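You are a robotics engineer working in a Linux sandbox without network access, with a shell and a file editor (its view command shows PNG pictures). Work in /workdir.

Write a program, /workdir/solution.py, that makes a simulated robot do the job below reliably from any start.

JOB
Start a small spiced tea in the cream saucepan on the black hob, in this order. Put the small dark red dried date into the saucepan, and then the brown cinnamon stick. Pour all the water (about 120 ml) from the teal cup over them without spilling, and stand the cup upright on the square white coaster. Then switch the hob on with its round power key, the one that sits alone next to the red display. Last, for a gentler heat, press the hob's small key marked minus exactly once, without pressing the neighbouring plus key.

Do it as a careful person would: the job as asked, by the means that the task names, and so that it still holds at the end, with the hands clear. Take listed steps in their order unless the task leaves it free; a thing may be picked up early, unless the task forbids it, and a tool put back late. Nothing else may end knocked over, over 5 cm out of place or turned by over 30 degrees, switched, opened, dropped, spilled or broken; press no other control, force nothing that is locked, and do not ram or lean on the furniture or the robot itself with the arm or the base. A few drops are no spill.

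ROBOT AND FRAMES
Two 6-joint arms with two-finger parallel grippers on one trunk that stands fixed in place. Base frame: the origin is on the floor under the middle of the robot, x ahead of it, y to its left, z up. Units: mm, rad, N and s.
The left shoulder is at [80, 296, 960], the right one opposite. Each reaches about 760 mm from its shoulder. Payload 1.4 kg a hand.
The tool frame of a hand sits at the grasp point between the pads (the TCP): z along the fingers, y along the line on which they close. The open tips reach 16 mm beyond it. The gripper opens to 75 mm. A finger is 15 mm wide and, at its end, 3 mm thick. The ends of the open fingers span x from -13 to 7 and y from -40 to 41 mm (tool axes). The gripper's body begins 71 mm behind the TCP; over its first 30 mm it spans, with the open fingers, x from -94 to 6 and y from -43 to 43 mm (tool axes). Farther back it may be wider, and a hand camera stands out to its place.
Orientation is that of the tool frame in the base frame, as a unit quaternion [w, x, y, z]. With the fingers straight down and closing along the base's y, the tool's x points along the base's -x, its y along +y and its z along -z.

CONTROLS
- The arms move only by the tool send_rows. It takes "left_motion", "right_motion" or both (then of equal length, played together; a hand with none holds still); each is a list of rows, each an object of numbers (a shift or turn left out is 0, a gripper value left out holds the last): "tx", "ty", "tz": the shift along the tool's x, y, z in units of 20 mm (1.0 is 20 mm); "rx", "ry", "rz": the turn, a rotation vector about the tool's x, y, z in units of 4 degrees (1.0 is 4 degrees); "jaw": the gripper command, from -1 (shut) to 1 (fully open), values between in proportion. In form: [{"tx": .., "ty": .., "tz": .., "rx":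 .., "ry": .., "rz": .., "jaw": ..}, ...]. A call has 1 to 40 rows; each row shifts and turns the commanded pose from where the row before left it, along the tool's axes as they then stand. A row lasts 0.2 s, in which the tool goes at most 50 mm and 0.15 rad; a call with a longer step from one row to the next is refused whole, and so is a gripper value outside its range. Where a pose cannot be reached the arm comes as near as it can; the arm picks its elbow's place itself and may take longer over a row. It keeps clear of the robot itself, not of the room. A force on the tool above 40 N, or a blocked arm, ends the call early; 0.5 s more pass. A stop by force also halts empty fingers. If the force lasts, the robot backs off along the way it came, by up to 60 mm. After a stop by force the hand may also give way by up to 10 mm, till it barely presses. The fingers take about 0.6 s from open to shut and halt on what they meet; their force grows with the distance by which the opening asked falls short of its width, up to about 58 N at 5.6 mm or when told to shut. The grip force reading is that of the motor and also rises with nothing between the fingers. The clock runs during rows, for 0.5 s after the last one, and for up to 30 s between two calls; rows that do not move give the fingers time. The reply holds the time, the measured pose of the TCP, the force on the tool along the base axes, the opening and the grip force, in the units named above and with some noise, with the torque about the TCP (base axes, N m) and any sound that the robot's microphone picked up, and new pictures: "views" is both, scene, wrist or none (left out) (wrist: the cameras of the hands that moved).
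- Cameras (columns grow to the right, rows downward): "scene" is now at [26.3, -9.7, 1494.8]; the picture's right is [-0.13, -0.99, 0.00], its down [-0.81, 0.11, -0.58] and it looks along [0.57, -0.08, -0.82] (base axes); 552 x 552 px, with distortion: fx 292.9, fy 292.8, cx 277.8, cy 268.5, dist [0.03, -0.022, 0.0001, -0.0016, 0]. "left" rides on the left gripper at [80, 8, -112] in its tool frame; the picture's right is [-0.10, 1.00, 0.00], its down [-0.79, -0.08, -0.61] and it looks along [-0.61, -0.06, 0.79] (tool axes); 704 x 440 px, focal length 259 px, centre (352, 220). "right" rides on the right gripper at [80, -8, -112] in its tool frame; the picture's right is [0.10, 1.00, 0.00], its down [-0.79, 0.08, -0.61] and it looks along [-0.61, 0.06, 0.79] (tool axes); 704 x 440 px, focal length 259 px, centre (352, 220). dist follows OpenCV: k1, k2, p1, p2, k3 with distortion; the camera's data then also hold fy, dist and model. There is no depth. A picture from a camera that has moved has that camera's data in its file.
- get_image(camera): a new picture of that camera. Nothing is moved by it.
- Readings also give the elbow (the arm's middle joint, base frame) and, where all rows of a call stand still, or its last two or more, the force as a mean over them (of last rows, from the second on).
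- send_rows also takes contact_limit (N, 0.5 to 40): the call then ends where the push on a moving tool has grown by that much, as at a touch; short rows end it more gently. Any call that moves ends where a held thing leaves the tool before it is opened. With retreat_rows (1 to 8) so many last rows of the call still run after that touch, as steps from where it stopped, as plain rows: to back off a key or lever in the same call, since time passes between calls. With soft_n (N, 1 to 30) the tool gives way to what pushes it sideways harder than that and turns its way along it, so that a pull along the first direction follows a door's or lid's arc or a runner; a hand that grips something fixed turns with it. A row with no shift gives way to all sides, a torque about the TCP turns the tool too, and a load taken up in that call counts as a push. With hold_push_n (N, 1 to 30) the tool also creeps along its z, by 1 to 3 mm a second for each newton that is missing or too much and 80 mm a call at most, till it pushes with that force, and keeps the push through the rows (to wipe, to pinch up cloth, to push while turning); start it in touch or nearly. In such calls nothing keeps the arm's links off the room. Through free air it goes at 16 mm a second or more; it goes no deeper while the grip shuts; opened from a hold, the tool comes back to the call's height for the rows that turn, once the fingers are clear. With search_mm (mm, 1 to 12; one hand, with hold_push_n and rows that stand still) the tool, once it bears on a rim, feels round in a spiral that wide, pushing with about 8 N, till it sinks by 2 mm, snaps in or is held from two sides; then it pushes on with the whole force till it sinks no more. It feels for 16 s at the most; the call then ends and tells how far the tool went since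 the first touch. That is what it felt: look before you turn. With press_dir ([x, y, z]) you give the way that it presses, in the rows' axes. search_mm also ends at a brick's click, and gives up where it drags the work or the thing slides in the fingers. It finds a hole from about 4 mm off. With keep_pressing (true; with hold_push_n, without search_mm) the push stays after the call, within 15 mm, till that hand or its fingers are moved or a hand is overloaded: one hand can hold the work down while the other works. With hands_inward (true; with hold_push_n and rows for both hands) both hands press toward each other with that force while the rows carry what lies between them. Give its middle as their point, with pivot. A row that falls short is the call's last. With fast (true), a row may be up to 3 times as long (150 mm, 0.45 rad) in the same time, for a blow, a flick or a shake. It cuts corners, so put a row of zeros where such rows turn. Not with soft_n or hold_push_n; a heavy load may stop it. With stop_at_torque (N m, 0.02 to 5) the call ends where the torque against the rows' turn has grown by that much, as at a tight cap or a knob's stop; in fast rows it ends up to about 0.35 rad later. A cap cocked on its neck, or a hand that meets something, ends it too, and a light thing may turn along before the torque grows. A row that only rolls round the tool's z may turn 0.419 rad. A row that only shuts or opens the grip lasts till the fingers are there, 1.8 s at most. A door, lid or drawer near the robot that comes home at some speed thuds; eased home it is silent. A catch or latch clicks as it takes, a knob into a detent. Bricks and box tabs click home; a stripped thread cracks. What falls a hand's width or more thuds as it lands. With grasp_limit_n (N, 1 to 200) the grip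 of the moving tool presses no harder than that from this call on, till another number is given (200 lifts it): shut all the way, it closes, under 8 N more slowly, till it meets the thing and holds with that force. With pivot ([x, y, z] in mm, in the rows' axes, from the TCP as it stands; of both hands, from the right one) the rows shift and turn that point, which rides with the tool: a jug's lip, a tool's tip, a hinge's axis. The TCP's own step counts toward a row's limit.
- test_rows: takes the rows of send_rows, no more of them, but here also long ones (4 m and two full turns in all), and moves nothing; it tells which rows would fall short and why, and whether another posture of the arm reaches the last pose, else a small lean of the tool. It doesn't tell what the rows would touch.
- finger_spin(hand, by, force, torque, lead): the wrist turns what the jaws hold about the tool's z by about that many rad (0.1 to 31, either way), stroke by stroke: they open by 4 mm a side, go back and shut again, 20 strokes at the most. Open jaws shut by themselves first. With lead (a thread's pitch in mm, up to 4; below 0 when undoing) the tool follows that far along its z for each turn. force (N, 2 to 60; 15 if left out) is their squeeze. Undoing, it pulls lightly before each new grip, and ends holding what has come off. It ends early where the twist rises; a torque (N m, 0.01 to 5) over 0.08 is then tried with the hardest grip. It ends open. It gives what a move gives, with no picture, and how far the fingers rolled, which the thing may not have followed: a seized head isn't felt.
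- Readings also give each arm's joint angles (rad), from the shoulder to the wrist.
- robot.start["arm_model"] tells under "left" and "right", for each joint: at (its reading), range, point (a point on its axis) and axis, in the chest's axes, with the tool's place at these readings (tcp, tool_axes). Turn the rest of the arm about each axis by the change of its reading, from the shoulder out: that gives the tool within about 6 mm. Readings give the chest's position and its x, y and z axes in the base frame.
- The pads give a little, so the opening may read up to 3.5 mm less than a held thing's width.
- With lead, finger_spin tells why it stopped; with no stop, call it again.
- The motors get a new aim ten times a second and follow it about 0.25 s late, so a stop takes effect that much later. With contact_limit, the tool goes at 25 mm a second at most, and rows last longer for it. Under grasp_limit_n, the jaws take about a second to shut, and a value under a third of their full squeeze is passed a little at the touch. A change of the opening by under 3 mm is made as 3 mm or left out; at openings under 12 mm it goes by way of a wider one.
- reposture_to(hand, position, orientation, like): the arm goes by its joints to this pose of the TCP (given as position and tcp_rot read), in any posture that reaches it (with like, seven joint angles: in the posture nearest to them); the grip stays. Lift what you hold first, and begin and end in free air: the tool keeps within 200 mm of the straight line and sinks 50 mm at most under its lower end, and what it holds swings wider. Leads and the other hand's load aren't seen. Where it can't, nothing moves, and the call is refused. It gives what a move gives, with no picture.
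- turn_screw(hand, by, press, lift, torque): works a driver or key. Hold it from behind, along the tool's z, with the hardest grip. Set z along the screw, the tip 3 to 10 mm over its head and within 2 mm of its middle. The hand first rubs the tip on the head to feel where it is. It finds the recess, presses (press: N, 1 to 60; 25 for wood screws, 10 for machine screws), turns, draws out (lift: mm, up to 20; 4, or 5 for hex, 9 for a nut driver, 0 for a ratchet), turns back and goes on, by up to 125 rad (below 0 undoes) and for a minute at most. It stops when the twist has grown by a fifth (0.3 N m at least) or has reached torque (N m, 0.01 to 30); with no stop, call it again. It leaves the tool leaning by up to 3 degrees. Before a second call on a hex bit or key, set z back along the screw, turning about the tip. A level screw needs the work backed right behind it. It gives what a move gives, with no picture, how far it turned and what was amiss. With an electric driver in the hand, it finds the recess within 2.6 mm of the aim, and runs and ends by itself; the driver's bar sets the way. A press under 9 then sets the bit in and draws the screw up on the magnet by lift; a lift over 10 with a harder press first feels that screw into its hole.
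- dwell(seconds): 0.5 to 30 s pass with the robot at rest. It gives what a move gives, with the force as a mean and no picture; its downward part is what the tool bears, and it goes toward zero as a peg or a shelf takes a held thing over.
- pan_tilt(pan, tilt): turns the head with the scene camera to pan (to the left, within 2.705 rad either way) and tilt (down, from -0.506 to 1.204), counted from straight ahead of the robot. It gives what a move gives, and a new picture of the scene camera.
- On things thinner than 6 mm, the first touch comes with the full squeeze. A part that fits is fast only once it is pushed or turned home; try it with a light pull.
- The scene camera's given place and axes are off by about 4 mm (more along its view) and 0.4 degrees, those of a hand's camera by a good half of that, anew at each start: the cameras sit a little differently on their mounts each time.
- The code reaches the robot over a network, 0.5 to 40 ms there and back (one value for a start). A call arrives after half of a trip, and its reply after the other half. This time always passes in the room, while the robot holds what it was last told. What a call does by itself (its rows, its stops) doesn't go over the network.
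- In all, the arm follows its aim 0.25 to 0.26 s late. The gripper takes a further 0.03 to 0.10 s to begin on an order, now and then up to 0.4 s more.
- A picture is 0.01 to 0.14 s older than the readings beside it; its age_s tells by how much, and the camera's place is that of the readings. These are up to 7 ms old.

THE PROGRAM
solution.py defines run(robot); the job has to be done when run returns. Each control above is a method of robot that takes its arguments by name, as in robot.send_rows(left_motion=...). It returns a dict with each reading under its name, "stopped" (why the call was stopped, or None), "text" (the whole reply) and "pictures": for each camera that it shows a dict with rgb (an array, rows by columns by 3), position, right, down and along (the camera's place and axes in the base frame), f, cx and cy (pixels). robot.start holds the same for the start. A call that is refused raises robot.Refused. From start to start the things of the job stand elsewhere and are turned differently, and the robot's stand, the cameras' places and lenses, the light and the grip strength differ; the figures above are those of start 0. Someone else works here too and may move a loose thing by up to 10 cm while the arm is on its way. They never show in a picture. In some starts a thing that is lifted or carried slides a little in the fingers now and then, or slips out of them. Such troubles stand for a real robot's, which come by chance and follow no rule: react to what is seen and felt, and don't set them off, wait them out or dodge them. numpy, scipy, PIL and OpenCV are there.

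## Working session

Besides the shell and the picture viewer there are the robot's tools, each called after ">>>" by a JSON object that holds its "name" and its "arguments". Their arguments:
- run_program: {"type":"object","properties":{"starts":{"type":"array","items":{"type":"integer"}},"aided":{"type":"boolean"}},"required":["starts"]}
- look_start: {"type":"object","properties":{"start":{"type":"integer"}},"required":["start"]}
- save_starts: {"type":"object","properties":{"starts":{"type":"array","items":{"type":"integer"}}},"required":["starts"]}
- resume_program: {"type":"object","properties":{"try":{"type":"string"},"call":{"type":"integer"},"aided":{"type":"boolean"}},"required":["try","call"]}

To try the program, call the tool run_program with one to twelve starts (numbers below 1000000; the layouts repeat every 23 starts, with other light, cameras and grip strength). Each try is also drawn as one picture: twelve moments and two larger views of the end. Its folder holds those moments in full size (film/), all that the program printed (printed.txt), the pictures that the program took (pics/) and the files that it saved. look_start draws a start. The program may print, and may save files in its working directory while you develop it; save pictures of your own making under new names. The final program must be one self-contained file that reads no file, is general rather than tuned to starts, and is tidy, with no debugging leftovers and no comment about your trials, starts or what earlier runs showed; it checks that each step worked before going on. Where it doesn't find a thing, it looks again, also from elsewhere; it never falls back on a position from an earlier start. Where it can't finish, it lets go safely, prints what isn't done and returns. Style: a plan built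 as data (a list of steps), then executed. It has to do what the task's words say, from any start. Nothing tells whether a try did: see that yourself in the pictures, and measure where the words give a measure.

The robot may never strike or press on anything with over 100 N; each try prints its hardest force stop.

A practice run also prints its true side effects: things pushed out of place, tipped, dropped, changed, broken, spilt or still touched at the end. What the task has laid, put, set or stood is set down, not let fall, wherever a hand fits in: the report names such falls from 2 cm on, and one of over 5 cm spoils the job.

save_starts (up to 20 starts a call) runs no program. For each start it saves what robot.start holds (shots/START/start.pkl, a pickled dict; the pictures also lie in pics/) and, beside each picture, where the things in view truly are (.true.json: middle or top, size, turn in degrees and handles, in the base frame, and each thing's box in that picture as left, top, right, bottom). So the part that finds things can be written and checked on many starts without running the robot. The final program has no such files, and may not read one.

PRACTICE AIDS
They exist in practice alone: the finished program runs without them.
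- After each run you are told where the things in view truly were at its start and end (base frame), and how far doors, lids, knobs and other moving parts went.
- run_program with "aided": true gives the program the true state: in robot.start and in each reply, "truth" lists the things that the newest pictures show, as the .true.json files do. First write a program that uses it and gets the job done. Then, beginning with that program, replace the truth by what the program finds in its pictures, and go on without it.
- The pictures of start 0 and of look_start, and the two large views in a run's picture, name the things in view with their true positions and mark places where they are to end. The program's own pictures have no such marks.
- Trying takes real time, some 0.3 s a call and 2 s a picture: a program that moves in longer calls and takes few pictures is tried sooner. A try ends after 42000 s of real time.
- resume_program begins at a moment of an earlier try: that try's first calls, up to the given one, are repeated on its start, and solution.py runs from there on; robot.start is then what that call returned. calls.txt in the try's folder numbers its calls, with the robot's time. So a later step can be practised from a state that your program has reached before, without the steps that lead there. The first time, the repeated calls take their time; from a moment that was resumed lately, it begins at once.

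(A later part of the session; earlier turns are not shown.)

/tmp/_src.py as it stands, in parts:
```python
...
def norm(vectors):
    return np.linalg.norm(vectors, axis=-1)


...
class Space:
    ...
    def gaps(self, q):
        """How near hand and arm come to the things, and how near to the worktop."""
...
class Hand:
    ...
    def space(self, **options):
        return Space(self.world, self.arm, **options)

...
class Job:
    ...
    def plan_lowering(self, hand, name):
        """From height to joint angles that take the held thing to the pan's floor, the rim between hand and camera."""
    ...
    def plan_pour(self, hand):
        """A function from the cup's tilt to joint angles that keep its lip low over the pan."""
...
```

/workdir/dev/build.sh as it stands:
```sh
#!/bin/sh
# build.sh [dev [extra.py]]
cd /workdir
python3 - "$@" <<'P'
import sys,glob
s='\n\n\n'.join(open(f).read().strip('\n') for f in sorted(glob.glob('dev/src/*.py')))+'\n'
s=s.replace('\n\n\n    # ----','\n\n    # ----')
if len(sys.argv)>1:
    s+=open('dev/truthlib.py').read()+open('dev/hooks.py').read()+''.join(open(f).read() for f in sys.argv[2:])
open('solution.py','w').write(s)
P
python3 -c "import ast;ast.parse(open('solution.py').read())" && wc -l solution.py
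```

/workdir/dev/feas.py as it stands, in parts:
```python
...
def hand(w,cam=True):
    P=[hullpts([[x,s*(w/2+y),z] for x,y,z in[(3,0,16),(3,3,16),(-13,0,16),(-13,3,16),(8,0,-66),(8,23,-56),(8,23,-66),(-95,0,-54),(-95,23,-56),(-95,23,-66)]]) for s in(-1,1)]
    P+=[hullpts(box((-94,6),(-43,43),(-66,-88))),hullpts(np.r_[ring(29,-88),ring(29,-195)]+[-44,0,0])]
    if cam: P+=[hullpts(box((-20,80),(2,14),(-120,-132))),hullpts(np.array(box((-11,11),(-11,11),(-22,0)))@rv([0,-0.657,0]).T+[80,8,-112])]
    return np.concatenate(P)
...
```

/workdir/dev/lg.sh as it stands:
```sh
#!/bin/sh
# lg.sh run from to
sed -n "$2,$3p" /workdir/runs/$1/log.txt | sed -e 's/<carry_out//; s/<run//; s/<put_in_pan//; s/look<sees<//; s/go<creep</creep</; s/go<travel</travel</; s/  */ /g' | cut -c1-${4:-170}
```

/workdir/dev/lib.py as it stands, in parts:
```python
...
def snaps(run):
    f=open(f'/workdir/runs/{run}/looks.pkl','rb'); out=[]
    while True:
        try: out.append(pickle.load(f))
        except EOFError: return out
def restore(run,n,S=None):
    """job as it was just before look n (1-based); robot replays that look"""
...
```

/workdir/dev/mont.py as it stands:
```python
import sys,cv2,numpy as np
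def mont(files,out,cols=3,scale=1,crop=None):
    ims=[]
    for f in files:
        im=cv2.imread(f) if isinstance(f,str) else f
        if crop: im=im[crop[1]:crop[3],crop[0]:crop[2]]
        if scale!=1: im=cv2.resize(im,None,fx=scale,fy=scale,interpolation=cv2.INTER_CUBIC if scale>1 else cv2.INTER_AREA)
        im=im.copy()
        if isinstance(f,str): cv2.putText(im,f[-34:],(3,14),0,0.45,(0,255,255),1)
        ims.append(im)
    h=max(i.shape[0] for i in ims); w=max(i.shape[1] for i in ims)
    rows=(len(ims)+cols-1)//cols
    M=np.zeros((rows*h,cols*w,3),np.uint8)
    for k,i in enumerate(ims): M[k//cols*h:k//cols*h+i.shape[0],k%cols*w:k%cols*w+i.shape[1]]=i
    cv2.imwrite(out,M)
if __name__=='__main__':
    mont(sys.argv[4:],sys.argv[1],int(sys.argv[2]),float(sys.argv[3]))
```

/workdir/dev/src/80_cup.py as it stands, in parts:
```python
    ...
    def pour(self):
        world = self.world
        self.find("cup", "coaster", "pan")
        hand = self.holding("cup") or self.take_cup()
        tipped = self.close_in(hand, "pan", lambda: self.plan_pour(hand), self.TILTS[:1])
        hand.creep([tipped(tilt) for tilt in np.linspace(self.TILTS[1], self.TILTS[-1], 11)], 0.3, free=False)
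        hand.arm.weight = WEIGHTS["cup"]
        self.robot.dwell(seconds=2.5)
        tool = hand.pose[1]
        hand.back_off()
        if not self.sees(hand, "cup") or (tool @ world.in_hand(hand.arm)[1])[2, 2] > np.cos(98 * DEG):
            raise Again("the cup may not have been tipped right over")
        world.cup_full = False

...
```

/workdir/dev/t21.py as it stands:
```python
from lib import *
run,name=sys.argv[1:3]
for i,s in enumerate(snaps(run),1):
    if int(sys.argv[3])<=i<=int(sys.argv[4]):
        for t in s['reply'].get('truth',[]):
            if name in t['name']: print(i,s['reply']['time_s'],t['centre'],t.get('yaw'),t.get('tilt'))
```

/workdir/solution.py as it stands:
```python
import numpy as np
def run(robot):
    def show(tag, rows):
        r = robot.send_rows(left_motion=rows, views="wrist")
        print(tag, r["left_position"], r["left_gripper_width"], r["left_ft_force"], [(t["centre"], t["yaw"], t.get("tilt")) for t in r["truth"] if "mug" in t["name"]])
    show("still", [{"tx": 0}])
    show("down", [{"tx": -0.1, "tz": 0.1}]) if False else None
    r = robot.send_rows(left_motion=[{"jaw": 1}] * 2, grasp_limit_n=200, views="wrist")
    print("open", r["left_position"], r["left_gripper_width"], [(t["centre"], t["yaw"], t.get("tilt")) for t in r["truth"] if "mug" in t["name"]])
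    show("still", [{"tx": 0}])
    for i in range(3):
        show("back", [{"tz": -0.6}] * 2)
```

>>> {"name": "resume_program", "arguments": {"try": "017_start11", "call": 81, "aided": true}}

```text
start 11: the program ran to its end; ended at 183 s after 6 calls; force stops 0; side effects: none; picture: runs/018_start11/film.png
truly, at the start (base frame, mm): dried jujube middle [501.0, 133.0, 749.0], turned -171.0 degrees; saucepan middle [761.0, -32.0, 832.0], turned -25.0 degrees; cinnamon quill middle [421.0, -29.0, 746.0], turned 20.0 degrees; tooth mug middle [585.0, 168.0, 790.0], turned 94.0 degrees; blank coaster middle [368.0, 115.0, 742.0], turned 5.0 degrees; hob power key middle [672.0, -233.0, 788.0], slid to -0.0 (shut 0.0, open 2.0); hob minus key middle [530.0, -92.0, 788.0], slid to -0.0 (shut 0.0, open 2.0); hob plus key middle [566.0, -127.0, 788.0], slid to -0.0 (shut 0.0, open 2.0); electric kettle middle [413.0, 324.0, 848.0], turned -120.0 degrees; kettle switch middle [375.0, 258.0, 778.0], turned to 0.0 degrees (shut 0.0, open 14.0); water jug middle [671.0, 263.0, 860.0], turned -45.0 degrees; kettle base middle [428.0, 350.0, 751.0], turned -120.0 degrees; chopstick middle [449.0, 159.0, 607.0], turned 45.0 degrees; chopstick middle [435.0, 173.0, 607.0], turned 45.0 degrees; chopstick middle [463.0, 145.0, 607.0], turned 45.0 degrees; chopstick middle [421.0, 187.0, 607.0], turned 45.0 degrees
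truly, at the end (base frame, mm): saucepan middle [761.0, -32.0, 832.0], turned -25.0 degrees; tooth mug middle [378.0, 125.0, 794.0], turned 89.0 degrees; blank coaster middle [368.0, 115.0, 742.0], turned 5.0 degrees; hob minus key middle [530.0, -92.0, 788.0], slid to -0.0 (shut 0.0, open 2.0); hob plus key middle [566.0, -127.0, 788.0], slid to -0.0 (shut 0.0, open 2.0); kettle switch middle [375.0, 258.0, 778.0], turned to 0.0 degrees (shut 0.0, open 14.0); electric kettle middle [413.0, 324.0, 848.0], turned -120.0 degrees; kitchen desk cutlery tray middle [502.0, 85.0, 609.0], slid to -0.0 (shut 0.0, open 257.0); kettle base middle [428.0, 350.0, 751.0], turned -120.0 degrees; kettle lid middle [426.0, 345.0, 944.0], turned to -0.0 degrees (shut 0.0, open 82.0); water jug middle [671.0, 263.0, 860.0], turned -45.0 degrees; induction hob middle [700.0, -64.0, 764.0], turned -45.0 degrees
truly, parts that move: hob power key slides from 0 (shut) to 2 (open) mm: -0 at the start, -0 to -0 on the way, -0 at the end; hob minus key slides from 0 (shut) to 2 (open) mm: -0 at the start, -0 to -0 on the way, -0 at the end; hob plus key slides from 0 (shut) to 2 (open) mm: -0 at the start, -0 to -0 on the way, -0 at the end; kettle switch turns from 0 (shut) to 14 (open) degrees: 0 at the start, 0 to 0 on the way, 0 at the end; kitchen desk cutlery tray slides from 0 (shut) to 257 (open) mm: -0 at the start, -0 to -0 on the way, -0 at the end; air fryer temperature dial turns from 0 (shut) to 270 (open) degrees: 0 at the start, 0 to 0 on the way, 0 at the end; kettle lid turns from 0 (shut) to 82 (open) degrees: -0 at the start, -0 to -0 on the way, -0 at the end
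still [358.9, 107.4, 793.0] 59.8 [-0.7, 3.8, 5.5] [([371.0, 116.0, 797.0], 90.0, 7)]
open [359.5, 106.4, 791.5] 74.8 [([378.0, 125.0, 794.0], 89.0, 0)]
still [359.4, 106.4, 791.5] 74.8 [-0.1, 2.0, 3.4] [([378.0, 125.0, 794.0], 89.0, 0)]
back [346.7, 99.0, 799.4] 74.8 [0.3, 1.7, -0.9] [([378.0, 125.0, 794.0], 89.0, 0)]
back [336.8, 87.6, 816.3] 74.8 [-1.0, 4.7, -0.6] [([378.0, 125.0, 794.0], 89.0, 0)]
back [327.0, 75.0, 834.8] 74.8 [1.7, -2.6, -2.7] [([378.0, 125.0, 794.0], 89.0, 0)]
```

```bash
cd /workdir; dev/build.sh; cd dev; cat > t22.py <<'E'
"""things that moved while not held"""
from lib import *
N={'dried jujube':'date','cinnamon quill':'stick','tooth mug':'cup','blank coaster':'coaster','saucepan':'pan'}
for run in sys.argv[1:]:
    last={}; was=set(); out=[]
    for i,s in enumerate(snaps(run),1):
        was|={a['held']['name'] for a in s['arms'] if a['held']}
        for t in s['reply'].get('truth',[]):
            n=N.get(t['name'])
            if n and n not in was:
                c=np.array(t['centre'])
                if n in last and norm(c-last[n])>1.5: out.append('look%d t%.0f %s by %s'%(i,s['reply']['time_s'],n,(c-last[n]).round()))
                last[n]=c
    print(run,out)
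E
python3 t22.py $(cd ../runs; ls -d 013_* 014_* 015_* 017_*)
```

```text
1763 solution.py
013_start0 []
013_start10 []
013_start3 []
014_start1 []
014_start10 []
014_start17 []
014_start2 []
014_start22 []
014_start6 []
015_start16 ['look10 t71 pan by [0. 2. 0.]']
015_start2 []
015_start4 []
015_start5 []
015_start6 ['look13 t54 date by [-26.  17.   0.]']
015_start7 []
017_start11 []
017_start12 []
017_start13 []
017_start14 []
017_start8 []
017_start9 ['look12 t80 stick by [-9. 85.  0.]']
```

```bash
cd /workdir; sed -i 's/self.robot.dwell(seconds=2.5)/self.robot.dwell(seconds=4.0)/' dev/src/80_cup.py; dev/build.sh dev
```

```text
1837 solution.py
```

>>> {"name": "run_program", "arguments": {"starts": [15,18,19,20,21,25,39,26], "aided": true}}

```text
start 15: the program ran to its end; ended at 249 s after 120 calls; force stops 0; side effects: none; picture: runs/019_start15/film.png
truly, at the start (base frame, mm): dried jujube middle [460.0, 17.0, 749.0], turned 42.0 degrees; saucepan middle [761.0, 39.0, 832.0], turned -25.0 degrees; cinnamon quill middle [461.0, 109.0, 746.0], turned -25.0 degrees; tooth mug middle [518.0, 198.0, 790.0], turned -172.0 degrees; blank coaster middle [321.0, 216.0, 742.0], turned 174.0 degrees; hob power key middle [672.0, -163.0, 788.0], slid to -0.0 (shut 0.0, open 2.0); hob minus key middle [530.0, -21.0, 788.0], slid to -0.0 (shut 0.0, open 2.0); hob plus key middle [566.0, -57.0, 788.0], slid to -0.0 (shut 0.0, open 2.0); kettle switch middle [375.0, 329.0, 778.0], turned to 0.0 degrees (shut 0.0, open 14.0); electric kettle middle [413.0, 395.0, 848.0], turned -120.0 degrees; kettle lid middle [426.0, 416.0, 944.0], turned to -0.0 degrees (shut 0.0, open 82.0); kettle base middle [428.0, 421.0, 751.0], turned -120.0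 degrees; chopstick middle [435.0, 244.0, 607.0], turned 45.0 degrees; chopstick middle [449.0, 230.0, 607.0], turned 45.0 degrees; chopstick middle [463.0, 216.0, 607.0], turned 45.0 degrees; chopstick middle [477.0, 202.0, 607.0], turned 45.0 degrees
truly, at the end (base frame, mm): saucepan middle [761.0, 39.0, 832.0], turned -25.0 degrees; tooth mug middle [320.0, 218.0, 794.0], turned -155.0 degrees; blank coaster middle [321.0, 216.0, 742.0], turned 174.0 degrees; hob power key middle [672.0, -163.0, 788.0], slid to -0.0 (shut 0.0, open 2.0); hob minus key middle [530.0, -21.0, 788.0], slid to -0.0 (shut 0.0, open 2.0); hob plus key middle [566.0, -57.0, 788.0], slid to -0.0 (shut 0.0, open 2.0); kettle lid middle [426.0, 416.0, 944.0], turned to -0.0 degrees (shut 0.0, open 82.0); electric kettle middle [413.0, 395.0, 848.0], turned -120.0 degrees
truly, parts that move: hob power key slides from 0 (shut) to 2 (open) mm: -0 at the start, -0 to -0 on the way, -0 at the end; hob minus key slides from 0 (shut) to 2 (open) mm: -0 at the start, -0 to -0 on the way, -0 at the end; hob plus key slides from 0 (shut) to 2 (open) mm: -0 at the start, -0 to -0 on the way, -0 at the end; kettle switch turns from 0 (shut) to 14 (open) degrees: 0 at the start, 0 to 0 on the way, 0 at the end; kettle lid turns from 0 (shut) to 82 (open) degrees: -0 at the start, -0 to -0 on the way, -0 at the end; kitchen desk cutlery tray slides from 0 (shut) to 257 (open) mm: -0 at the start, -0 to -0 on the way, -0 at the end; air fryer timer dial turns from 0 (shut) to 270 (open) degrees: 0 at the start, 0 to 0 on the way, 0 at the end; air fryer temperature dial turns from 0 (shut) to 270 (open) degrees: 0 at the start, 0 to 0 on the way, 0 at the end
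The tea is started.
cpu 34 s, looks 37

start 18: the program ran to its end; ended at 238 s after 115 calls; force stops 0; side effects: none; picture: runs/019_start18/film.png
truly, at the start (base frame, mm): dried jujube middle [419.0, 176.0, 749.0], turned -63.0 degrees; saucepan middle [726.0, 3.0, 832.0], turned -25.0 degrees; cinnamon quill middle [427.0, 65.0, 746.0], turned -54.0 degrees; tooth mug middle [501.0, 238.0, 790.0], turned -151.0 degrees; blank coaster middle [317.0, 157.0, 742.0], turned -167.0 degrees; hob power key middle [636.0, -198.0, 788.0], slid to -0.0 (shut 0.0, open 2.0); hob minus key middle [495.0, -57.0, 788.0], slid to -0.0 (shut 0.0, open 2.0); hob plus key middle [530.0, -92.0, 788.0], slid to -0.0 (shut 0.0, open 2.0); kettle switch middle [339.0, 294.0, 778.0], turned to 0.0 degrees (shut 0.0, open 14.0); electric kettle middle [378.0, 360.0, 848.0], turned -120.0 degrees; kettle lid middle [390.0, 381.0, 944.0], turned to -0.0 degrees (shut 0.0, open 82.0); kettle base middle [392.0, 385.0, 751.0], turned -120.0 degrees; water jug middle [635.0, 298.0, 860.0], turned -45.0 degrees; chopstick middle [400.0, 209.0, 607.0], turned 45.0 degrees; chopstick middle [414.0, 194.0, 607.0], turned 45.0 degrees; chopstick middle [428.0, 180.0, 607.0], turned 45.0 degrees
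truly, at the end (base frame, mm): saucepan middle [726.0, 3.0, 832.0], turned -25.0 degrees; tooth mug middle [319.0, 158.0, 794.0], turned -147.0 degrees; blank coaster middle [317.0, 157.0, 742.0], turned -167.0 degrees; hob power key middle [636.0, -198.0, 788.0], slid to -0.0 (shut 0.0, open 2.0); hob minus key middle [495.0, -57.0, 788.0], slid to -0.0 (shut 0.0, open 2.0); hob plus key middle [530.0, -92.0, 788.0], slid to -0.0 (shut 0.0, open 2.0); kettle lid middle [390.0, 381.0, 944.0], turned to -0.0 degrees (shut 0.0, open 82.0); electric kettle middle [378.0, 360.0, 848.0], turned -120.0 degrees
truly, parts that move: hob power key slides from 0 (shut) to 2 (open) mm: -0 at the start, -0 to -0 on the way, -0 at the end; hob minus key slides from 0 (shut) to 2 (open) mm: -0 at the start, -0 to -0 on the way, -0 at the end; hob plus key slides from 0 (shut) to 2 (open) mm: -0 at the start, -0 to -0 on the way, -0 at the end; kettle switch turns from 0 (shut) to 14 (open) degrees: 0 at the start, 0 to 0 on the way, 0 at the end; kettle lid turns from 0 (shut) to 82 (open) degrees: -0 at the start, -0 to -0 on the way, -0 at the end; kitchen desk cutlery tray slides from 0 (shut) to 257 (open) mm: -0 at the start, -0 to -0 on the way, -0 at the end; air fryer temperature dial turns from 0 (shut) to 270 (open) degrees: 0 at the start, 0 to 0 on the way, 0 at the end; air fryer timer dial turns from 0 (shut) to 270 (open) degrees: 0 at the start, 0 to 0 on the way, 0 at the end
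The tea is started.
cpu 34 s, looks 37

start 19: the program ran to its end; ended at 235 s after 115 calls; force stops 0; side effects: none; picture: runs/019_start19/film.png
truly, at the start (base frame, mm): dried jujube middle [521.0, 118.0, 749.0], turned 86.0 degrees; saucepan middle [761.0, 39.0, 832.0], turned -25.0 degrees; cinnamon quill middle [465.0, 30.0, 746.0], turned -76.0 degrees; tooth mug middle [560.0, 222.0, 790.0], turned -67.0 degrees; blank coaster middle [402.0, 93.0, 742.0], turned -114.0 degrees; hob power key middle [672.0, -163.0, 788.0], slid to -0.0 (shut 0.0, open 2.0); hob minus key middle [530.0, -21.0, 788.0], slid to -0.0 (shut 0.0, open 2.0); hob plus key middle [566.0, -57.0, 788.0], slid to -0.0 (shut 0.0, open 2.0); kettle switch middle [375.0, 329.0, 778.0], turned to 0.0 degrees (shut 0.0, open 14.0); electric kettle middle [413.0, 395.0, 848.0], turned -120.0 degrees; kettle lid middle [426.0, 416.0, 944.0], turned to -0.0 degrees (shut 0.0, open 82.0); kettle base middle [428.0, 421.0, 751.0], turned -120.0 degrees; chopstick middle [421.0, 258.0, 607.0], turned 45.0 degrees; chopstick middle [407.0, 272.0, 607.0], turned 45.0 degrees; chopstick middle [435.0, 244.0, 607.0], turned 45.0 degrees; chopstick middle [392.0, 286.0, 607.0], turned 45.0 degrees
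truly, at the end (base frame, mm): saucepan middle [761.0, 39.0, 832.0], turned -25.0 degrees; tooth mug middle [404.0, 93.0, 794.0], turned -75.0 degrees; blank coaster middle [402.0, 93.0, 742.0], turned -114.0 degrees; hob power key middle [672.0, -163.0, 788.0], slid to -0.0 (shut 0.0, open 2.0); hob minus key middle [530.0, -21.0, 788.0], slid to -0.0 (shut 0.0, open 2.0); hob plus key middle [566.0, -57.0, 788.0], slid to -0.0 (shut 0.0, open 2.0); kettle lid middle [426.0, 416.0, 944.0], turned to -0.0 degrees (shut 0.0, open 82.0); electric kettle middle [413.0, 395.0, 848.0], turned -120.0 degrees
truly, parts that move: hob power key slides from 0 (shut) to 2 (open) mm: -0 at the start, -0 to -0 on the way, -0 at the end; hob minus key slides from 0 (shut) to 2 (open) mm: -0 at the start, -0 to -0 on the way, -0 at the end; hob plus key slides from 0 (shut) to 2 (open) mm: -0 at the start, -0 to -0 on the way, -0 at the end; kettle switch turns from 0 (shut) to 14 (open) degrees: 0 at the start, 0 to 0 on the way, 0 at the end; kettle lid turns from 0 (shut) to 82 (open) degrees: -0 at the start, -0 to -0 on the way, -0 at the end; kitchen desk cutlery tray slides from 0 (shut) to 257 (open) mm: -0 at the start, -0 to -0 on the way, -0 at the end; air fryer timer dial turns from 0 (shut) to 270 (open) degrees: 0 at the start, 0 to 0 on the way, 0 at the end; air fryer temperature dial turns from 0 (shut) to 270 (open) degrees: 0 at the start, 0 to 0 on the way, 0 at the end
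The tea is started.
cpu 33 s, looks 37

start 20: the program ran to its end; ended at 250 s after 124 calls; force stops 0; side effects: none; picture: runs/019_start20/film.png
truly, at the start (base frame, mm): dried jujube middle [483.0, 194.0, 749.0], turned 91.0 degrees; saucepan middle [761.0, 39.0, 832.0], turned -25.0 degrees; cinnamon quill middle [387.0, 129.0, 746.0], turned -163.0 degrees; tooth mug middle [540.0, 256.0, 790.0], turned -146.0 degrees; blank coaster middle [319.0, 207.0, 742.0], turned 10.0 degrees; hob power key middle [672.0, -163.0, 788.0], slid to -0.0 (shut 0.0, open 2.0); hob minus key middle [530.0, -21.0, 788.0], slid to -0.0 (shut 0.0, open 2.0); hob plus key middle [566.0, -57.0, 788.0], slid to -0.0 (shut 0.0, open 2.0); kettle switch middle [375.0, 329.0, 778.0], turned to 0.0 degrees (shut 0.0, open 14.0); electric kettle middle [413.0, 395.0, 848.0], turned -120.0 degrees; kettle lid middle [426.0, 416.0, 944.0], turned to -0.0 degrees (shut 0.0, open 82.0); kettle base middle [428.0, 421.0, 751.0], turned -120.0 degrees; chopstick middle [435.0, 244.0, 607.0], turned 45.0 degrees; chopstick middle [449.0, 230.0, 607.0], turned 45.0 degrees; chopstick middle [463.0, 216.0, 607.0], turned 45.0 degrees; chopstick middle [477.0, 202.0, 607.0], turned 45.0 degrees
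truly, at the end (base frame, mm): saucepan middle [761.0, 39.0, 832.0], turned -25.0 degrees; tooth mug middle [319.0, 209.0, 794.0], turned -137.0 degrees; blank coaster middle [319.0, 207.0, 742.0], turned 10.0 degrees; hob power key middle [672.0, -163.0, 788.0], slid to -0.0 (shut 0.0, open 2.0); hob minus key middle [530.0, -21.0, 788.0], slid to -0.0 (shut 0.0, open 2.0); hob plus key middle [566.0, -57.0, 788.0], slid to -0.0 (shut 0.0, open 2.0); kettle lid middle [426.0, 416.0, 944.0], turned to -0.0 degrees (shut 0.0, open 82.0); electric kettle middle [413.0, 395.0, 848.0], turned -120.0 degrees
truly, parts that move: hob power key slides from 0 (shut) to 2 (open) mm: -0 at the start, -0 to -0 on the way, -0 at the end; hob minus key slides from 0 (shut) to 2 (open) mm: -0 at the start, -0 to -0 on the way, -0 at the end; hob plus key slides from 0 (shut) to 2 (open) mm: -0 at the start, -0 to -0 on the way, -0 at the end; kettle switch turns from 0 (shut) to 14 (open) degrees: 0 at the start, 0 to 0 on the way, 0 at the end; kettle lid turns from 0 (shut) to 82 (open) degrees: -0 at the start, -0 to -0 on the way, -0 at the end; kitchen desk cutlery tray slides from 0 (shut) to 257 (open) mm: -0 at the start, -0 to -0 on the way, -0 at the end; air fryer temperature dial turns from 0 (shut) to 270 (open) degrees: 0 at the start, 0 to 0 on the way, 0 at the end; air fryer timer dial turns from 0 (shut) to 270 (open) degrees: 0 at the start, 0 to 0 on the way, 0 at the end
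The tea is started.
cpu 34 s, looks 38

start 21: the program ran to its end; ended at 245 s after 116 calls; force stops 0; side effects: none; picture: runs/019_start21/film.png
truly, at the start (base frame, mm): dried jujube middle [461.0, 236.0, 749.0], turned -88.0 degrees; saucepan middle [726.0, 74.0, 832.0], turned -25.0 degrees; cinnamon quill middle [459.0, 98.0, 746.0], turned 134.0 degrees; tooth mug middle [533.0, 283.0, 790.0], turned -87.0 degrees; blank coaster middle [356.0, 181.0, 742.0], turned 168.0 degrees; hob power key middle [636.0, -127.0, 788.0], slid to -0.0 (shut 0.0, open 2.0); hob minus key middle [495.0, 14.0, 788.0], slid to -0.0 (shut 0.0, open 2.0); hob plus key middle [530.0, -21.0, 788.0], slid to -0.0 (shut 0.0, open 2.0); kettle switch middle [339.0, 364.0, 778.0], turned to 0.0 degrees (shut 0.0, open 14.0); electric kettle middle [378.0, 431.0, 848.0], turned -120.0 degrees; kettle lid middle [390.0, 451.0, 944.0], turned to -0.0 degrees (shut 0.0, open 82.0); kettle base middle [392.0, 456.0, 751.0], turned -120.0 degrees; water jug middle [635.0, 369.0, 860.0], turned -45.0 degrees; chopstick middle [414.0, 265.0, 607.0], turned 45.0 degrees; chopstick middle [428.0, 251.0, 607.0], turned 45.0 degrees; chopstick middle [442.0, 237.0, 607.0], turned 45.0 degrees
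truly, at the end (base frame, mm): saucepan middle [726.0, 74.0, 832.0], turned -25.0 degrees; tooth mug middle [356.0, 185.0, 794.0], turned -85.0 degrees; blank coaster middle [356.0, 181.0, 742.0], turned 168.0 degrees; hob power key middle [636.0, -127.0, 788.0], slid to -0.0 (shut 0.0, open 2.0); hob minus key middle [495.0, 14.0, 788.0], slid to -0.0 (shut 0.0, open 2.0); hob plus key middle [530.0, -21.0, 788.0], slid to -0.0 (shut 0.0, open 2.0); kettle lid middle [390.0, 451.0, 944.0], turned to -0.0 degrees (shut 0.0, open 82.0); electric kettle middle [378.0, 431.0, 848.0], turned -120.0 degrees; kettle switch middle [339.0, 364.0, 778.0], turned to 0.0 degrees (shut 0.0, open 14.0); kettle base middle [392.0, 456.0, 751.0], turned -120.0 degrees
truly, parts that move: hob power key slides from 0 (shut) to 2 (open) mm: -0 at the start, -0 to -0 on the way, -0 at the end; hob minus key slides from 0 (shut) to 2 (open) mm: -0 at the start, -0 to -0 on the way, -0 at the end; hob plus key slides from 0 (shut) to 2 (open) mm: -0 at the start, -0 to -0 on the way, -0 at the end; kettle switch turns from 0 (shut) to 14 (open) degrees: 0 at the start, 0 to 0 on the way, 0 at the end; kettle lid turns from 0 (shut) to 82 (open) degrees: -0 at the start, -0 to -0 on the way, -0 at the end; kitchen desk cutlery tray slides from 0 (shut) to 257 (open) mm: -0 at the start, -0 to -0 on the way, -0 at the end; air fryer timer dial turns from 0 (shut) to 270 (open) degrees: 0 at the start, 0 to 0 on the way, 0 at the end; air fryer temperature dial turns from 0 (shut) to 270 (open) degrees: 0 at the start, 0 to 0 on the way, 0 at the end
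The tea is started.
cpu 36 s, looks 38

start 25: the program ran to its end; ended at 249 s after 122 calls; force stops 0; side effects: none; picture: runs/019_start25/film.png
truly, at the start (base frame, mm): dried jujube middle [496.0, 32.0, 749.0], turned -155.0 degrees; saucepan middle [761.0, -32.0, 832.0], turned -25.0 degrees; cinnamon quill middle [441.0, 7.0, 746.0], turned 15.0 degrees; tooth mug middle [590.0, 161.0, 790.0], turned -108.0 degrees; blank coaster middle [371.0, 67.0, 742.0], turned 115.0 degrees; hob power key middle [672.0, -233.0, 788.0], slid to -0.0 (shut 0.0, open 2.0); hob minus key middle [530.0, -92.0, 788.0], slid to -0.0 (shut 0.0, open 2.0); hob plus key middle [566.0, -127.0, 788.0], slid to -0.0 (shut 0.0, open 2.0); kettle switch middle [375.0, 258.0, 778.0], turned to 0.0 degrees (shut 0.0, open 14.0); electric kettle middle [413.0, 324.0, 848.0], turned -120.0 degrees; kettle lid middle [426.0, 345.0, 944.0], turned to -0.0 degrees (shut 0.0, open 82.0); kettle base middle [428.0, 350.0, 751.0], turned -120.0 degrees; chopstick middle [421.0, 187.0, 607.0], turned 45.0 degrees; chopstick middle [435.0, 173.0, 607.0], turned 45.0 degrees; chopstick middle [449.0, 159.0, 607.0], turned 45.0 degrees; chopstick middle [463.0, 145.0, 607.0], turned 45.0 degrees
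truly, at the end (base frame, mm): saucepan middle [761.0, -32.0, 832.0], turned -25.0 degrees; tooth mug middle [371.0, 68.0, 794.0], turned -110.0 degrees; blank coaster middle [371.0, 67.0, 742.0], turned 115.0 degrees; hob power key middle [672.0, -233.0, 788.0], slid to -0.0 (shut 0.0, open 2.0); hob minus key middle [530.0, -92.0, 788.0], slid to -0.0 (shut 0.0, open 2.0); hob plus key middle [566.0, -127.0, 788.0], slid to -0.0 (shut 0.0, open 2.0); kettle lid middle [426.0, 345.0, 944.0], turned to -0.0 degrees (shut 0.0, open 82.0); electric kettle middle [413.0, 324.0, 848.0], turned -120.0 degrees
truly, parts that move: hob power key slides from 0 (shut) to 2 (open) mm: -0 at the start, -0 to -0 on the way, -0 at the end; hob minus key slides from 0 (shut) to 2 (open) mm: -0 at the start, -0 to -0 on the way, -0 at the end; hob plus key slides from 0 (shut) to 2 (open) mm: -0 at the start, -0 to -0 on the way, -0 at the end; kettle switch turns from 0 (shut) to 14 (open) degrees: 0 at the start, 0 to 0 on the way, 0 at the end; kettle lid turns from 0 (shut) to 82 (open) degrees: -0 at the start, -0 to -0 on the way, -0 at the end; kitchen desk cutlery tray slides from 0 (shut) to 257 (open) mm: -0 at the start, -0 to -0 on the way, -0 at the end; air fryer temperature dial turns from 0 (shut) to 270 (open) degrees: 0 at the start, 0 to 0 on the way, 0 at the end; air fryer timer dial turns from 0 (shut) to 270 (open) degrees: 0 at the start, 0 to 0 on the way, 0 at the end
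The tea is started.
cpu 37 s, looks 37

start 39: the program ran to its end; ended at 238 s after 122 calls; force stops 0; side effects: none; picture: runs/019_start39/film.png
truly, at the start (base frame, mm): dried jujube middle [516.0, 52.0, 749.0], turned -108.0 degrees; saucepan middle [797.0, 3.0, 832.0], turned -25.0 degrees; cinnamon quill middle [462.0, 28.0, 746.0], turned -121.0 degrees; tooth mug middle [523.0, 146.0, 790.0], turned -125.0 degrees; blank coaster middle [389.0, 100.0, 742.0], turned 136.0 degrees; hob power key middle [707.0, -198.0, 788.0], slid to -0.0 (shut 0.0, open 2.0); hob minus key middle [566.0, -57.0, 788.0], slid to -0.0 (shut 0.0, open 2.0); hob plus key middle [601.0, -92.0, 788.0], slid to -0.0 (shut 0.0, open 2.0); kettle switch middle [410.0, 294.0, 778.0], turned to 0.0 degrees (shut 0.0, open 14.0); electric kettle middle [448.0, 360.0, 848.0], turned -120.0 degrees; kettle lid middle [461.0, 381.0, 944.0], turned to -0.0 degrees (shut 0.0, open 82.0); kettle base middle [463.0, 385.0, 751.0], turned -120.0 degrees; chopstick middle [442.0, 237.0, 607.0], turned 45.0 degrees; chopstick middle [456.0, 223.0, 607.0], turned 45.0 degrees; chopstick middle [470.0, 209.0, 607.0], turned 45.0 degrees; chopstick middle [484.0, 194.0, 607.0], turned 45.0 degrees
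truly, at the end (base frame, mm): saucepan middle [824.0, 15.0, 832.0], turned -19.0 degrees; tooth mug middle [390.0, 103.0, 794.0], turned -122.0 degrees; blank coaster middle [389.0, 100.0, 742.0], turned 136.0 degrees; hob minus key middle [566.0, -57.0, 788.0], slid to -0.0 (shut 0.0, open 2.0); hob plus key middle [601.0, -92.0, 788.0], slid to -0.0 (shut 0.0, open 2.0); kettle lid middle [461.0, 381.0, 944.0], turned to -0.0 degrees (shut 0.0, open 82.0)
truly, parts that move: hob power key slides from 0 (shut) to 2 (open) mm: -0 at the start, -0 to -0 on the way, -0 at the end; hob minus key slides from 0 (shut) to 2 (open) mm: -0 at the start, -0 to -0 on the way, -0 at the end; hob plus key slides from 0 (shut) to 2 (open) mm: -0 at the start, -0 to -0 on the way, -0 at the end; kettle switch turns from 0 (shut) to 14 (open) degrees: 0 at the start, 0 to 0 on the way, 0 at the end; kettle lid turns from 0 (shut) to 82 (open) degrees: -0 at the start, -0 to -0 on the way, -0 at the end; kitchen desk cutlery tray slides from 0 (shut) to 257 (open) mm: -0 at the start, -0 to -0 on the way, -0 at the end; air fryer timer dial turns from 0 (shut) to 270 (open) degrees: 0 at the start, 0 to 0 on the way, 0 at the end; air fryer temperature dial turns from 0 (shut) to 270 (open) degrees: 0 at the start, 0 to 0 on the way, 0 at the end
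The tea is started.
cpu 35 s, looks 38

start 26: the program ran to its end; ended at 267 s after 127 calls; force stops 0; side effects: none; picture: runs/019_start26/film.png
truly, at the start (base frame, mm): dried jujube middle [532.0, 86.0, 749.0], turned -19.0 degrees; saucepan middle [726.0, 3.0, 832.0], turned -25.0 degrees; cinnamon quill middle [373.0, 53.0, 746.0], turned 114.0 degrees; tooth mug middle [483.0, 163.0, 790.0], turned 84.0 degrees; blank coaster middle [308.0, 125.0, 742.0], turned -168.0 degrees; hob power key middle [636.0, -198.0, 788.0], slid to -0.0 (shut 0.0, open 2.0); hob minus key middle [495.0, -57.0, 788.0], slid to -0.0 (shut 0.0, open 2.0); hob plus key middle [530.0, -92.0, 788.0], slid to -0.0 (shut 0.0, open 2.0); kettle switch middle [339.0, 294.0, 778.0], turned to 0.0 degrees (shut 0.0, open 14.0); electric kettle middle [378.0, 360.0, 848.0], turned -120.0 degrees; kettle lid middle [390.0, 381.0, 944.0], turned to -0.0 degrees (shut 0.0, open 82.0); kettle base middle [392.0, 385.0, 751.0], turned -120.0 degrees; water jug middle [635.0, 298.0, 860.0], turned -45.0 degrees; chopstick middle [400.0, 209.0, 607.0], turned 45.0 degrees; chopstick middle [414.0, 194.0, 607.0], turned 45.0 degrees; chopstick middle [428.0, 180.0, 607.0], turned 45.0 degrees
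truly, at the end (base frame, mm): saucepan middle [726.0, 3.0, 832.0], turned -25.0 degrees; tooth mug middle [308.0, 129.0, 794.0], turned 101.0 degrees; blank coaster middle [308.0, 125.0, 742.0], turned -168.0 degrees; hob power key middle [636.0, -198.0, 788.0], slid to -0.0 (shut 0.0, open 2.0); hob minus key middle [495.0, -57.0, 788.0], slid to -0.0 (shut 0.0, open 2.0); hob plus key middle [530.0, -92.0, 788.0], slid to -0.0 (shut 0.0, open 2.0); kettle lid middle [390.0, 381.0, 944.0], turned to -0.0 degrees (shut 0.0, open 82.0); electric kettle middle [378.0, 360.0, 848.0], turned -120.0 degrees
truly, parts that move: hob power key slides from 0 (shut) to 2 (open) mm: -0 at the start, -0 to -0 on the way, -0 at the end; hob minus key slides from 0 (shut) to 2 (open) mm: -0 at the start, -0 to -0 on the way, -0 at the end; hob plus key slides from 0 (shut) to 2 (open) mm: -0 at the start, -0 to -0 on the way, -0 at the end; kettle switch turns from 0 (shut) to 14 (open) degrees: 0 at the start, 0 to 0 on the way, 0 at the end; kettle lid turns from 0 (shut) to 82 (open) degrees: -0 at the start, -0 to -0 on the way, -0 at the end; kitchen desk cutlery tray slides from 0 (shut) to 257 (open) mm: -0 at the start, -0 to -0 on the way, -0 at the end; air fryer temperature dial turns from 0 (shut) to 270 (open) degrees: 0 at the start, 0 to 0 on the way, 0 at the end; air fryer timer dial turns from 0 (shut) to 270 (open) degrees: 0 at the start, 0 to 0 on the way, 0 at the end
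Trying again to put the date into the saucepan: the date slipped out of the fingers.
The tea is started.
cpu 39 s, looks 40
```

```bash
cd /workdir; dev/build.sh; cd dev; python3 t22.py $(cd ../runs; ls -d 019_*); python3 t21.py 019_start39 saucepan 6 26 | cut -c1-60 | uniq -f2; cd ..; grep -n -E "lowering|release|creep<put_in" runs/019_start39/log.txt | sed 's/  */ /g' | cut -c1-150
```

```text
1763 solution.py
019_start15 []
019_start18 []
019_start19 []
019_start20 []
019_start21 []
019_start25 []
019_start26 []
019_start39 ['look23 t154 pan by [28. 12.  0.]']
6 35.5 [797.0, 3.0, 832.0] -25.0 0
11 64.3 [796.0, 3.0, 832.0] -24.0 0
23 153.7 [824.0, 15.0, 832.0] -19.0 0
36: search plan_lowering<close_in<put_in_pan cost 26.9 [26.77 6.98 47.31 -0.48 1.26 -0.4 0.4 ] 0.7s
42: search plan_lowering<close_in<put_in_pan cost 41.8 [-28.42 13.8 45.4 -0.25 0.99 0. 0.32] 0.7s
46: 55.9 l go<creep<put_in_pan 5 [700 57 849] w19.1 g10 F [ 0 -1 1] 
48: 57.2 l go<creep<put_in_pan 4 [703 57 843] w19.1 g10 F [-3 0 3] 
50: 58.4 l grip<release<put_in_pan 2 {'grasp_limit_n': 200} [706 57 846] w35.1 g0 F [-3 0 3] 
51: 60.1 l go<back_off<release 6 [708 57 913] w35.1 g0 F [14 -4 -1] 
73: search plan_lowering<close_in<put_in_pan cost 36.3 [-7.96 3.01 48. -0.46 1.01 -0.39 -0.24] 0.7s
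78: search plan_lowering<close_in<put_in_pan cost 25.6 [28.08 7.13 46.77 -0.16 1.29 -0.12 0.49] 0.7s
82: 92.7 l go<creep<put_in_pan 6 [757 47 845] w10.9 g18 F [-4 1 2] 
84: 94.0 l go<creep<put_in_pan 4 [754 52 823] w10.9 g18 F [1 0 1] 
86: 95.1 l grip<release<put_in_pan 2 {'grasp_limit_n': 200} [754 52 822] w26.1 g0 F [-4 1 2] 
87: 96.8 l go<back_off<release 6 [763 43 915] w26.1 g0 F [ 3 -1 -2] 
142: 166.4 l grip<release<stand_cup 2 {'grasp_limit_n': 200} [394 108 796] w74.5 g0 F [-1 3 2] 
143: 168.8 l go<withdraw<release 9 [358 59 868] w74.5 g0 F [ 0 1 -2] 
```

```bash
cd /workdir; dev/lg.sh 019_start39 36 56 190; echo ...; dev/lg.sh 019_start39 112 132 190; python3 dev/mont.py view/m.jpg 2 0.9 runs/019_start39/v22.jpg runs/019_start39/v23.jpg; ls runs/019_start39/film
```

```text
 search plan_lowering<close_in cost 26.9 [26.77 6.98 47.31 -0.48 1.26 -0.4 0.4 ] 0.7s
 search route<travel<close_in cost 3.1 [ 0.54 1.04 0.69 0.46 1.68 -0.22] 2.1s
 49.2 l travel<close_in 13 [769 49 948] w19.1 g10 F [-13 5 1] 
 at [755 44 959] off [ 1.3 1.4 -4.2] 1.1deg gap 27/140 q [ 0.35 1.24 0.65 -0.19 1.49 -0.53]
LOOK08 l close_in z-3.2 sti? 4,-4/0 cup? 2,-4 coa? -1,-7/-1 pan? 1,-2 hob? 3,-1/1 shift [ 0.1 -0.4 1.5] date slip [ 1 -1 1 0 3 0]
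LOOK09 s sees<close_in z-3.6 sti 4,-4/1 cup 2,-4 coa -1,-7/-1 pan 1,-2 hob 4,-2/1 date slip [ 1 -1 1 0 3 0]
 search plan_lowering<close_in cost 41.8 [-28.42 13.8 45.4 -0.25 0.99 0. 0.32] 0.7s
 53.3 l travel<close_in 5 [707 57 911] w19.1 g10 F [ 8 -3 0] 
 at [699 52 921] off [-1. 0. 5.9] 0.2deg gap 52/144 q [ 0.33 1.08 0.8 0.17 1.32 -0.47]
LOOK10 l close_in z-4.0 sti? 5,-4/1 cup? 3,-4 coa? -0,-7/-1 pan 2,-2 hob 4,-2/1 shift [ 0.8 0.5 -1.2] date slip [1 0 3 0 3 0]
 55.9 l go<creep 5 [700 57 849] w19.1 g10 F [ 0 -1 1] 
 at [695 53 858] off [-1. -0.9 -0.7] 0.1deg gap 7/93 q [ 0.33 1.17 0.81 0.15 1.32 -0.47]
 57.2 l go<creep 4 [703 57 843] w19.1 g10 F [-3 0 3] 
 at [696 53 850] off [ 4.1 -2.8 13.3] 1.3deg gap 2/86 q [ 0.33 1.21 0.77 0.17 1.32 -0.47]
 58.4 l grip<release 2 {'grasp_limit_n': 200} [706 57 846] w35.1 g0 F [-3 0 3] 
 60.1 l go<back_off<release 6 [708 57 913] w35.1 g0 F [14 -4 -1] 
 at [701 53 922] off [1.6 1. 2.3] 0.5deg gap 54/146 q [ 0.33 1.09 0.78 0.18 1.33 -0.47]
 search look_at<look_again cost 4.2 [ 0.5 0.96 0.84 0.5 1.77 -1.74] 0.3s
 63.5 l travel<look_at 13 [670 47 960] w35.1 g0 F [ 4 -2 -1] 
 at [662 44 968] off [-0.6 -1.3 -2.5] 0.5deg gap 81/204 q [ 0.5 0.97 0.83 0.51 1.78 -1.73]
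LOOK11 l look<look_at<look_again z-4.8 dat 6,-4/6 sti 4,-4/1 cup 2,-4 coa? -1,-7/-1 pan 3,-1 hob? 4,-2/1 shift [1.5 0.1 0.5] 
...
 at [523 144 839] off [-0.1 -0.5 -1.4] 0.5deg gap 77/48 q [ 0.59 0.93 1.32 0.8 2.29 -1.72]
 cup true [523.0, 146.0, 839.0] tilt 0 est [524. 143. 835.] tilt 1
LOOK21 l look<take_cup<pour z-3.1 dat 5,-3/5 sti? 6,-4/1 coa? -1,-5/-0 pan? 2,-1 hob 3,-2/1 shift [ 0.2 -0.1 0.3] cup slip [0 1 1 0 0 0]
 chain plan_pour<close_in<pour cost 38.0 [[-137.6, 13.7, 38.5, 1.7, -1.1], [-40.5, -18.8, 52.4, 1.6, -1.3], [1.0, -19.7, 38.7, 1.6, -1.1]] 1.7s
 search route<travel<close_in cost 2.3 [ 0.73 0.94 1.11 0.93 2.4 -1.72] 2.0s
 129.7 l travel<close_in 16 [605 4 871] w62.0 g54 F [-8 7 -2] 
 at [599 -2 878] off [0.6 2.9 2.1] 0.6deg gap 19/81 q [ 0.65 1.05 0.91 0.63 1.93 -1.85]
 cup true [596.0, -3.0, 875.0] tilt 28 est [599. -6. 874.] tilt 28
LOOK22 l close_in z-3.2 dat 5,-2/5 sti 6,-3/2 coa -0,-5/0 pan 2,-1 hob? 3,-2/1 shift [-0.4 -1.6 -0.2] cup slip [1 1 1 0 0 0]
 139.4 l creep<pour 40 [736 -30 920] w61.6 g51 F [-4 2 3] 
 142.5 l creep<pour 13 [748 -19 955] w61.6 g51 F [ 4 -2 -1] 
 at [736 -21 966] off [ 3.9 -1.6 19.2] 2.7deg gap 37/161 q [ 0.37 1.28 0.73 -0.44 1.08 -1.06]
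 153.0 l go<back_off<pour 27 [608 3 875] w61.6 g51 F [ 7 -5 -1] 
 at [602 -4 883] off [ 3.6 -0.7 5.5] 1.0deg gap 16/86 q [ 0.65 1.05 0.9 0.63 1.93 -1.86]
 cup true [601.0, -2.0, 880.0] tilt 29 est [602. -6. 878.] tilt 28
LOOK23 l pour z-2.8 dat? -42,-16/-9 sti? -21,-12/0 coa -0,-5/0 pan? -24,-6 hob 3,-2/1 shift [-0.1 0.9 -1.2] cup slip [0 1 1 0 1 0]
 cup true [601.0, -2.0, 880.0] tilt 29 est [602. -6. 878.] tilt 28
LOOK24 s stand_cup z-2.9 dat? -43,-16/-9 sti? -21,-13/0 coa -1,-5/0 pan -24,-7 hob 3,-2/1 cup slip [0 1 1 0 1 0]
 search plan_standing<close_in<stand_cup cost 5.2 [0.42] 0.1s
 search route<travel<close_in cost 2.9 [ 0.79 0.86 1.19 0.85 2.08 -1.35] 1.9s
 160.6 l travel<close_in 16 [397 105 858] w61.6 g51 F [ 3 -3 -2] 
00_0s.png
01_11s.png
02_20s.png
03_37s.png
04_51s.png
05_70s.png
06_93s.png
07_115s.png
08_139s.png
09_162s.png
10_203s.png
11_238s.png
```

View /workdir/view/m.jpg

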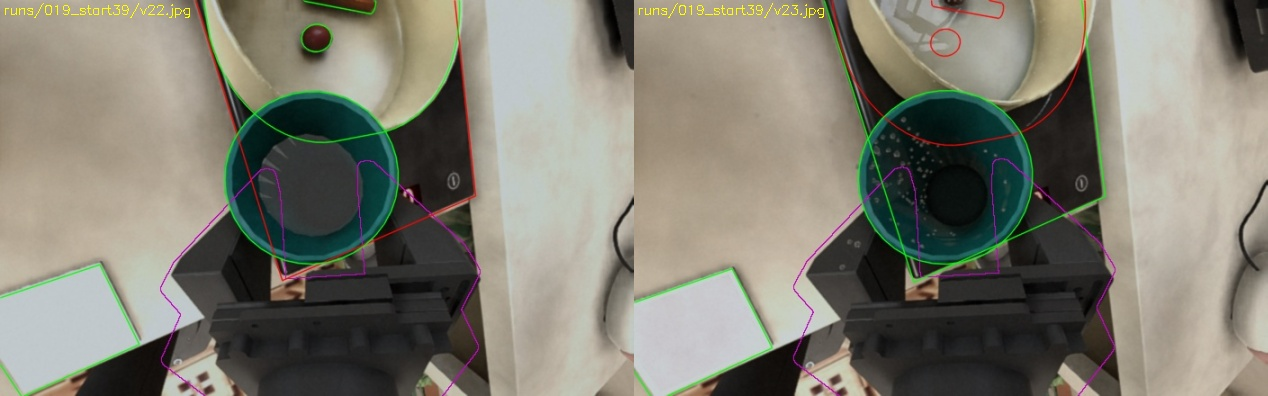

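```bash
cd /workdir/dev; cat > t23.py <<'E'
from lib import *
import lib
np.set_printoptions(suppress=True,linewidth=170,precision=2)
S=snaps('019_start39'); job=restore('019_start39',21,S); hand=job.hands[0]; last={}
c0=lib.search_chain
def c1(*a): r=c0(*a); last['r']=r; return r
lib.search_chain=c1
for k in range(5):
    f=job.plan_pour(hand); T=job.TILTS; sp=hand.space()
    first=np.linspace(f(T[0]),f(T[1]),9); rest=np.array([f(t) for t in np.linspace(T[1],T[-1],17)])
    print('%.0f'%last['r'][1],last['r'][0][0,:3].round(),'first link',sp.gaps(first)[0].round(),'rest min %.0f'%sp.gaps(rest)[0].min())
job=restore('019_start39',9,S); hand=job.hands[0]; s0=lib.search
for rounds,size in((34,110),(60,110),(50,250),(120,300)):
    out=[]
    def s1(c,lo,hi,*a): r=s0(c,lo,hi,rounds,size); out.append(r); return r
    lib.search=s1; t=time.time()
    for k in range(6): job.plan_lowering(hand,'date')
    print(rounds,size,'%.1fs'%((time.time()-t)/6),np.array([r[1] for r in out]).round(),min(out,key=lambda r:r[1])[0])
E
python3 t23.py
```

```text
41 [-126.   77.  103.] first link [20. 16. 16. 17. 20. 20. 20. 21. 20.] rest min 13
41 [-137.   15.   30.] first link [20. 13.  6. -1. -0.  3.  1.  9. 20.] rest min 13
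41 [-137.   16.   32.] first link [21. 11.  3. -0. -0. -1.  2.  8. 20.] rest min 13
41 [-137.   18.   31.] first link [21. 12.  3. -1. -0. -0.  4.  8. 20.] rest min 12
41 [-140.   16.   38.] first link [22. 14.  6. -0.  1.  3. -0. 10. 20.] rest min 13
34 110 0.6s [26. 34. 36. 42. 26. 30.] [26.74  7.73 46.97 -0.3   1.29 -0.28  0.44]
60 110 1.1s [40. 26. 48. 36. 26. 36.] [26.98  7.84 46.43 -0.41  1.27 -0.36  0.42]
50 250 2.2s [26. 42. 26. 26. 26. 26.] [26.85  7.72 46.18 -0.17  1.29 -0.14  0.49]
120 300 5.9s [26. 26. 26. 26. 26. 26.] [26.79  7.65 46.45 -0.16  1.29 -0.13  0.49]
```

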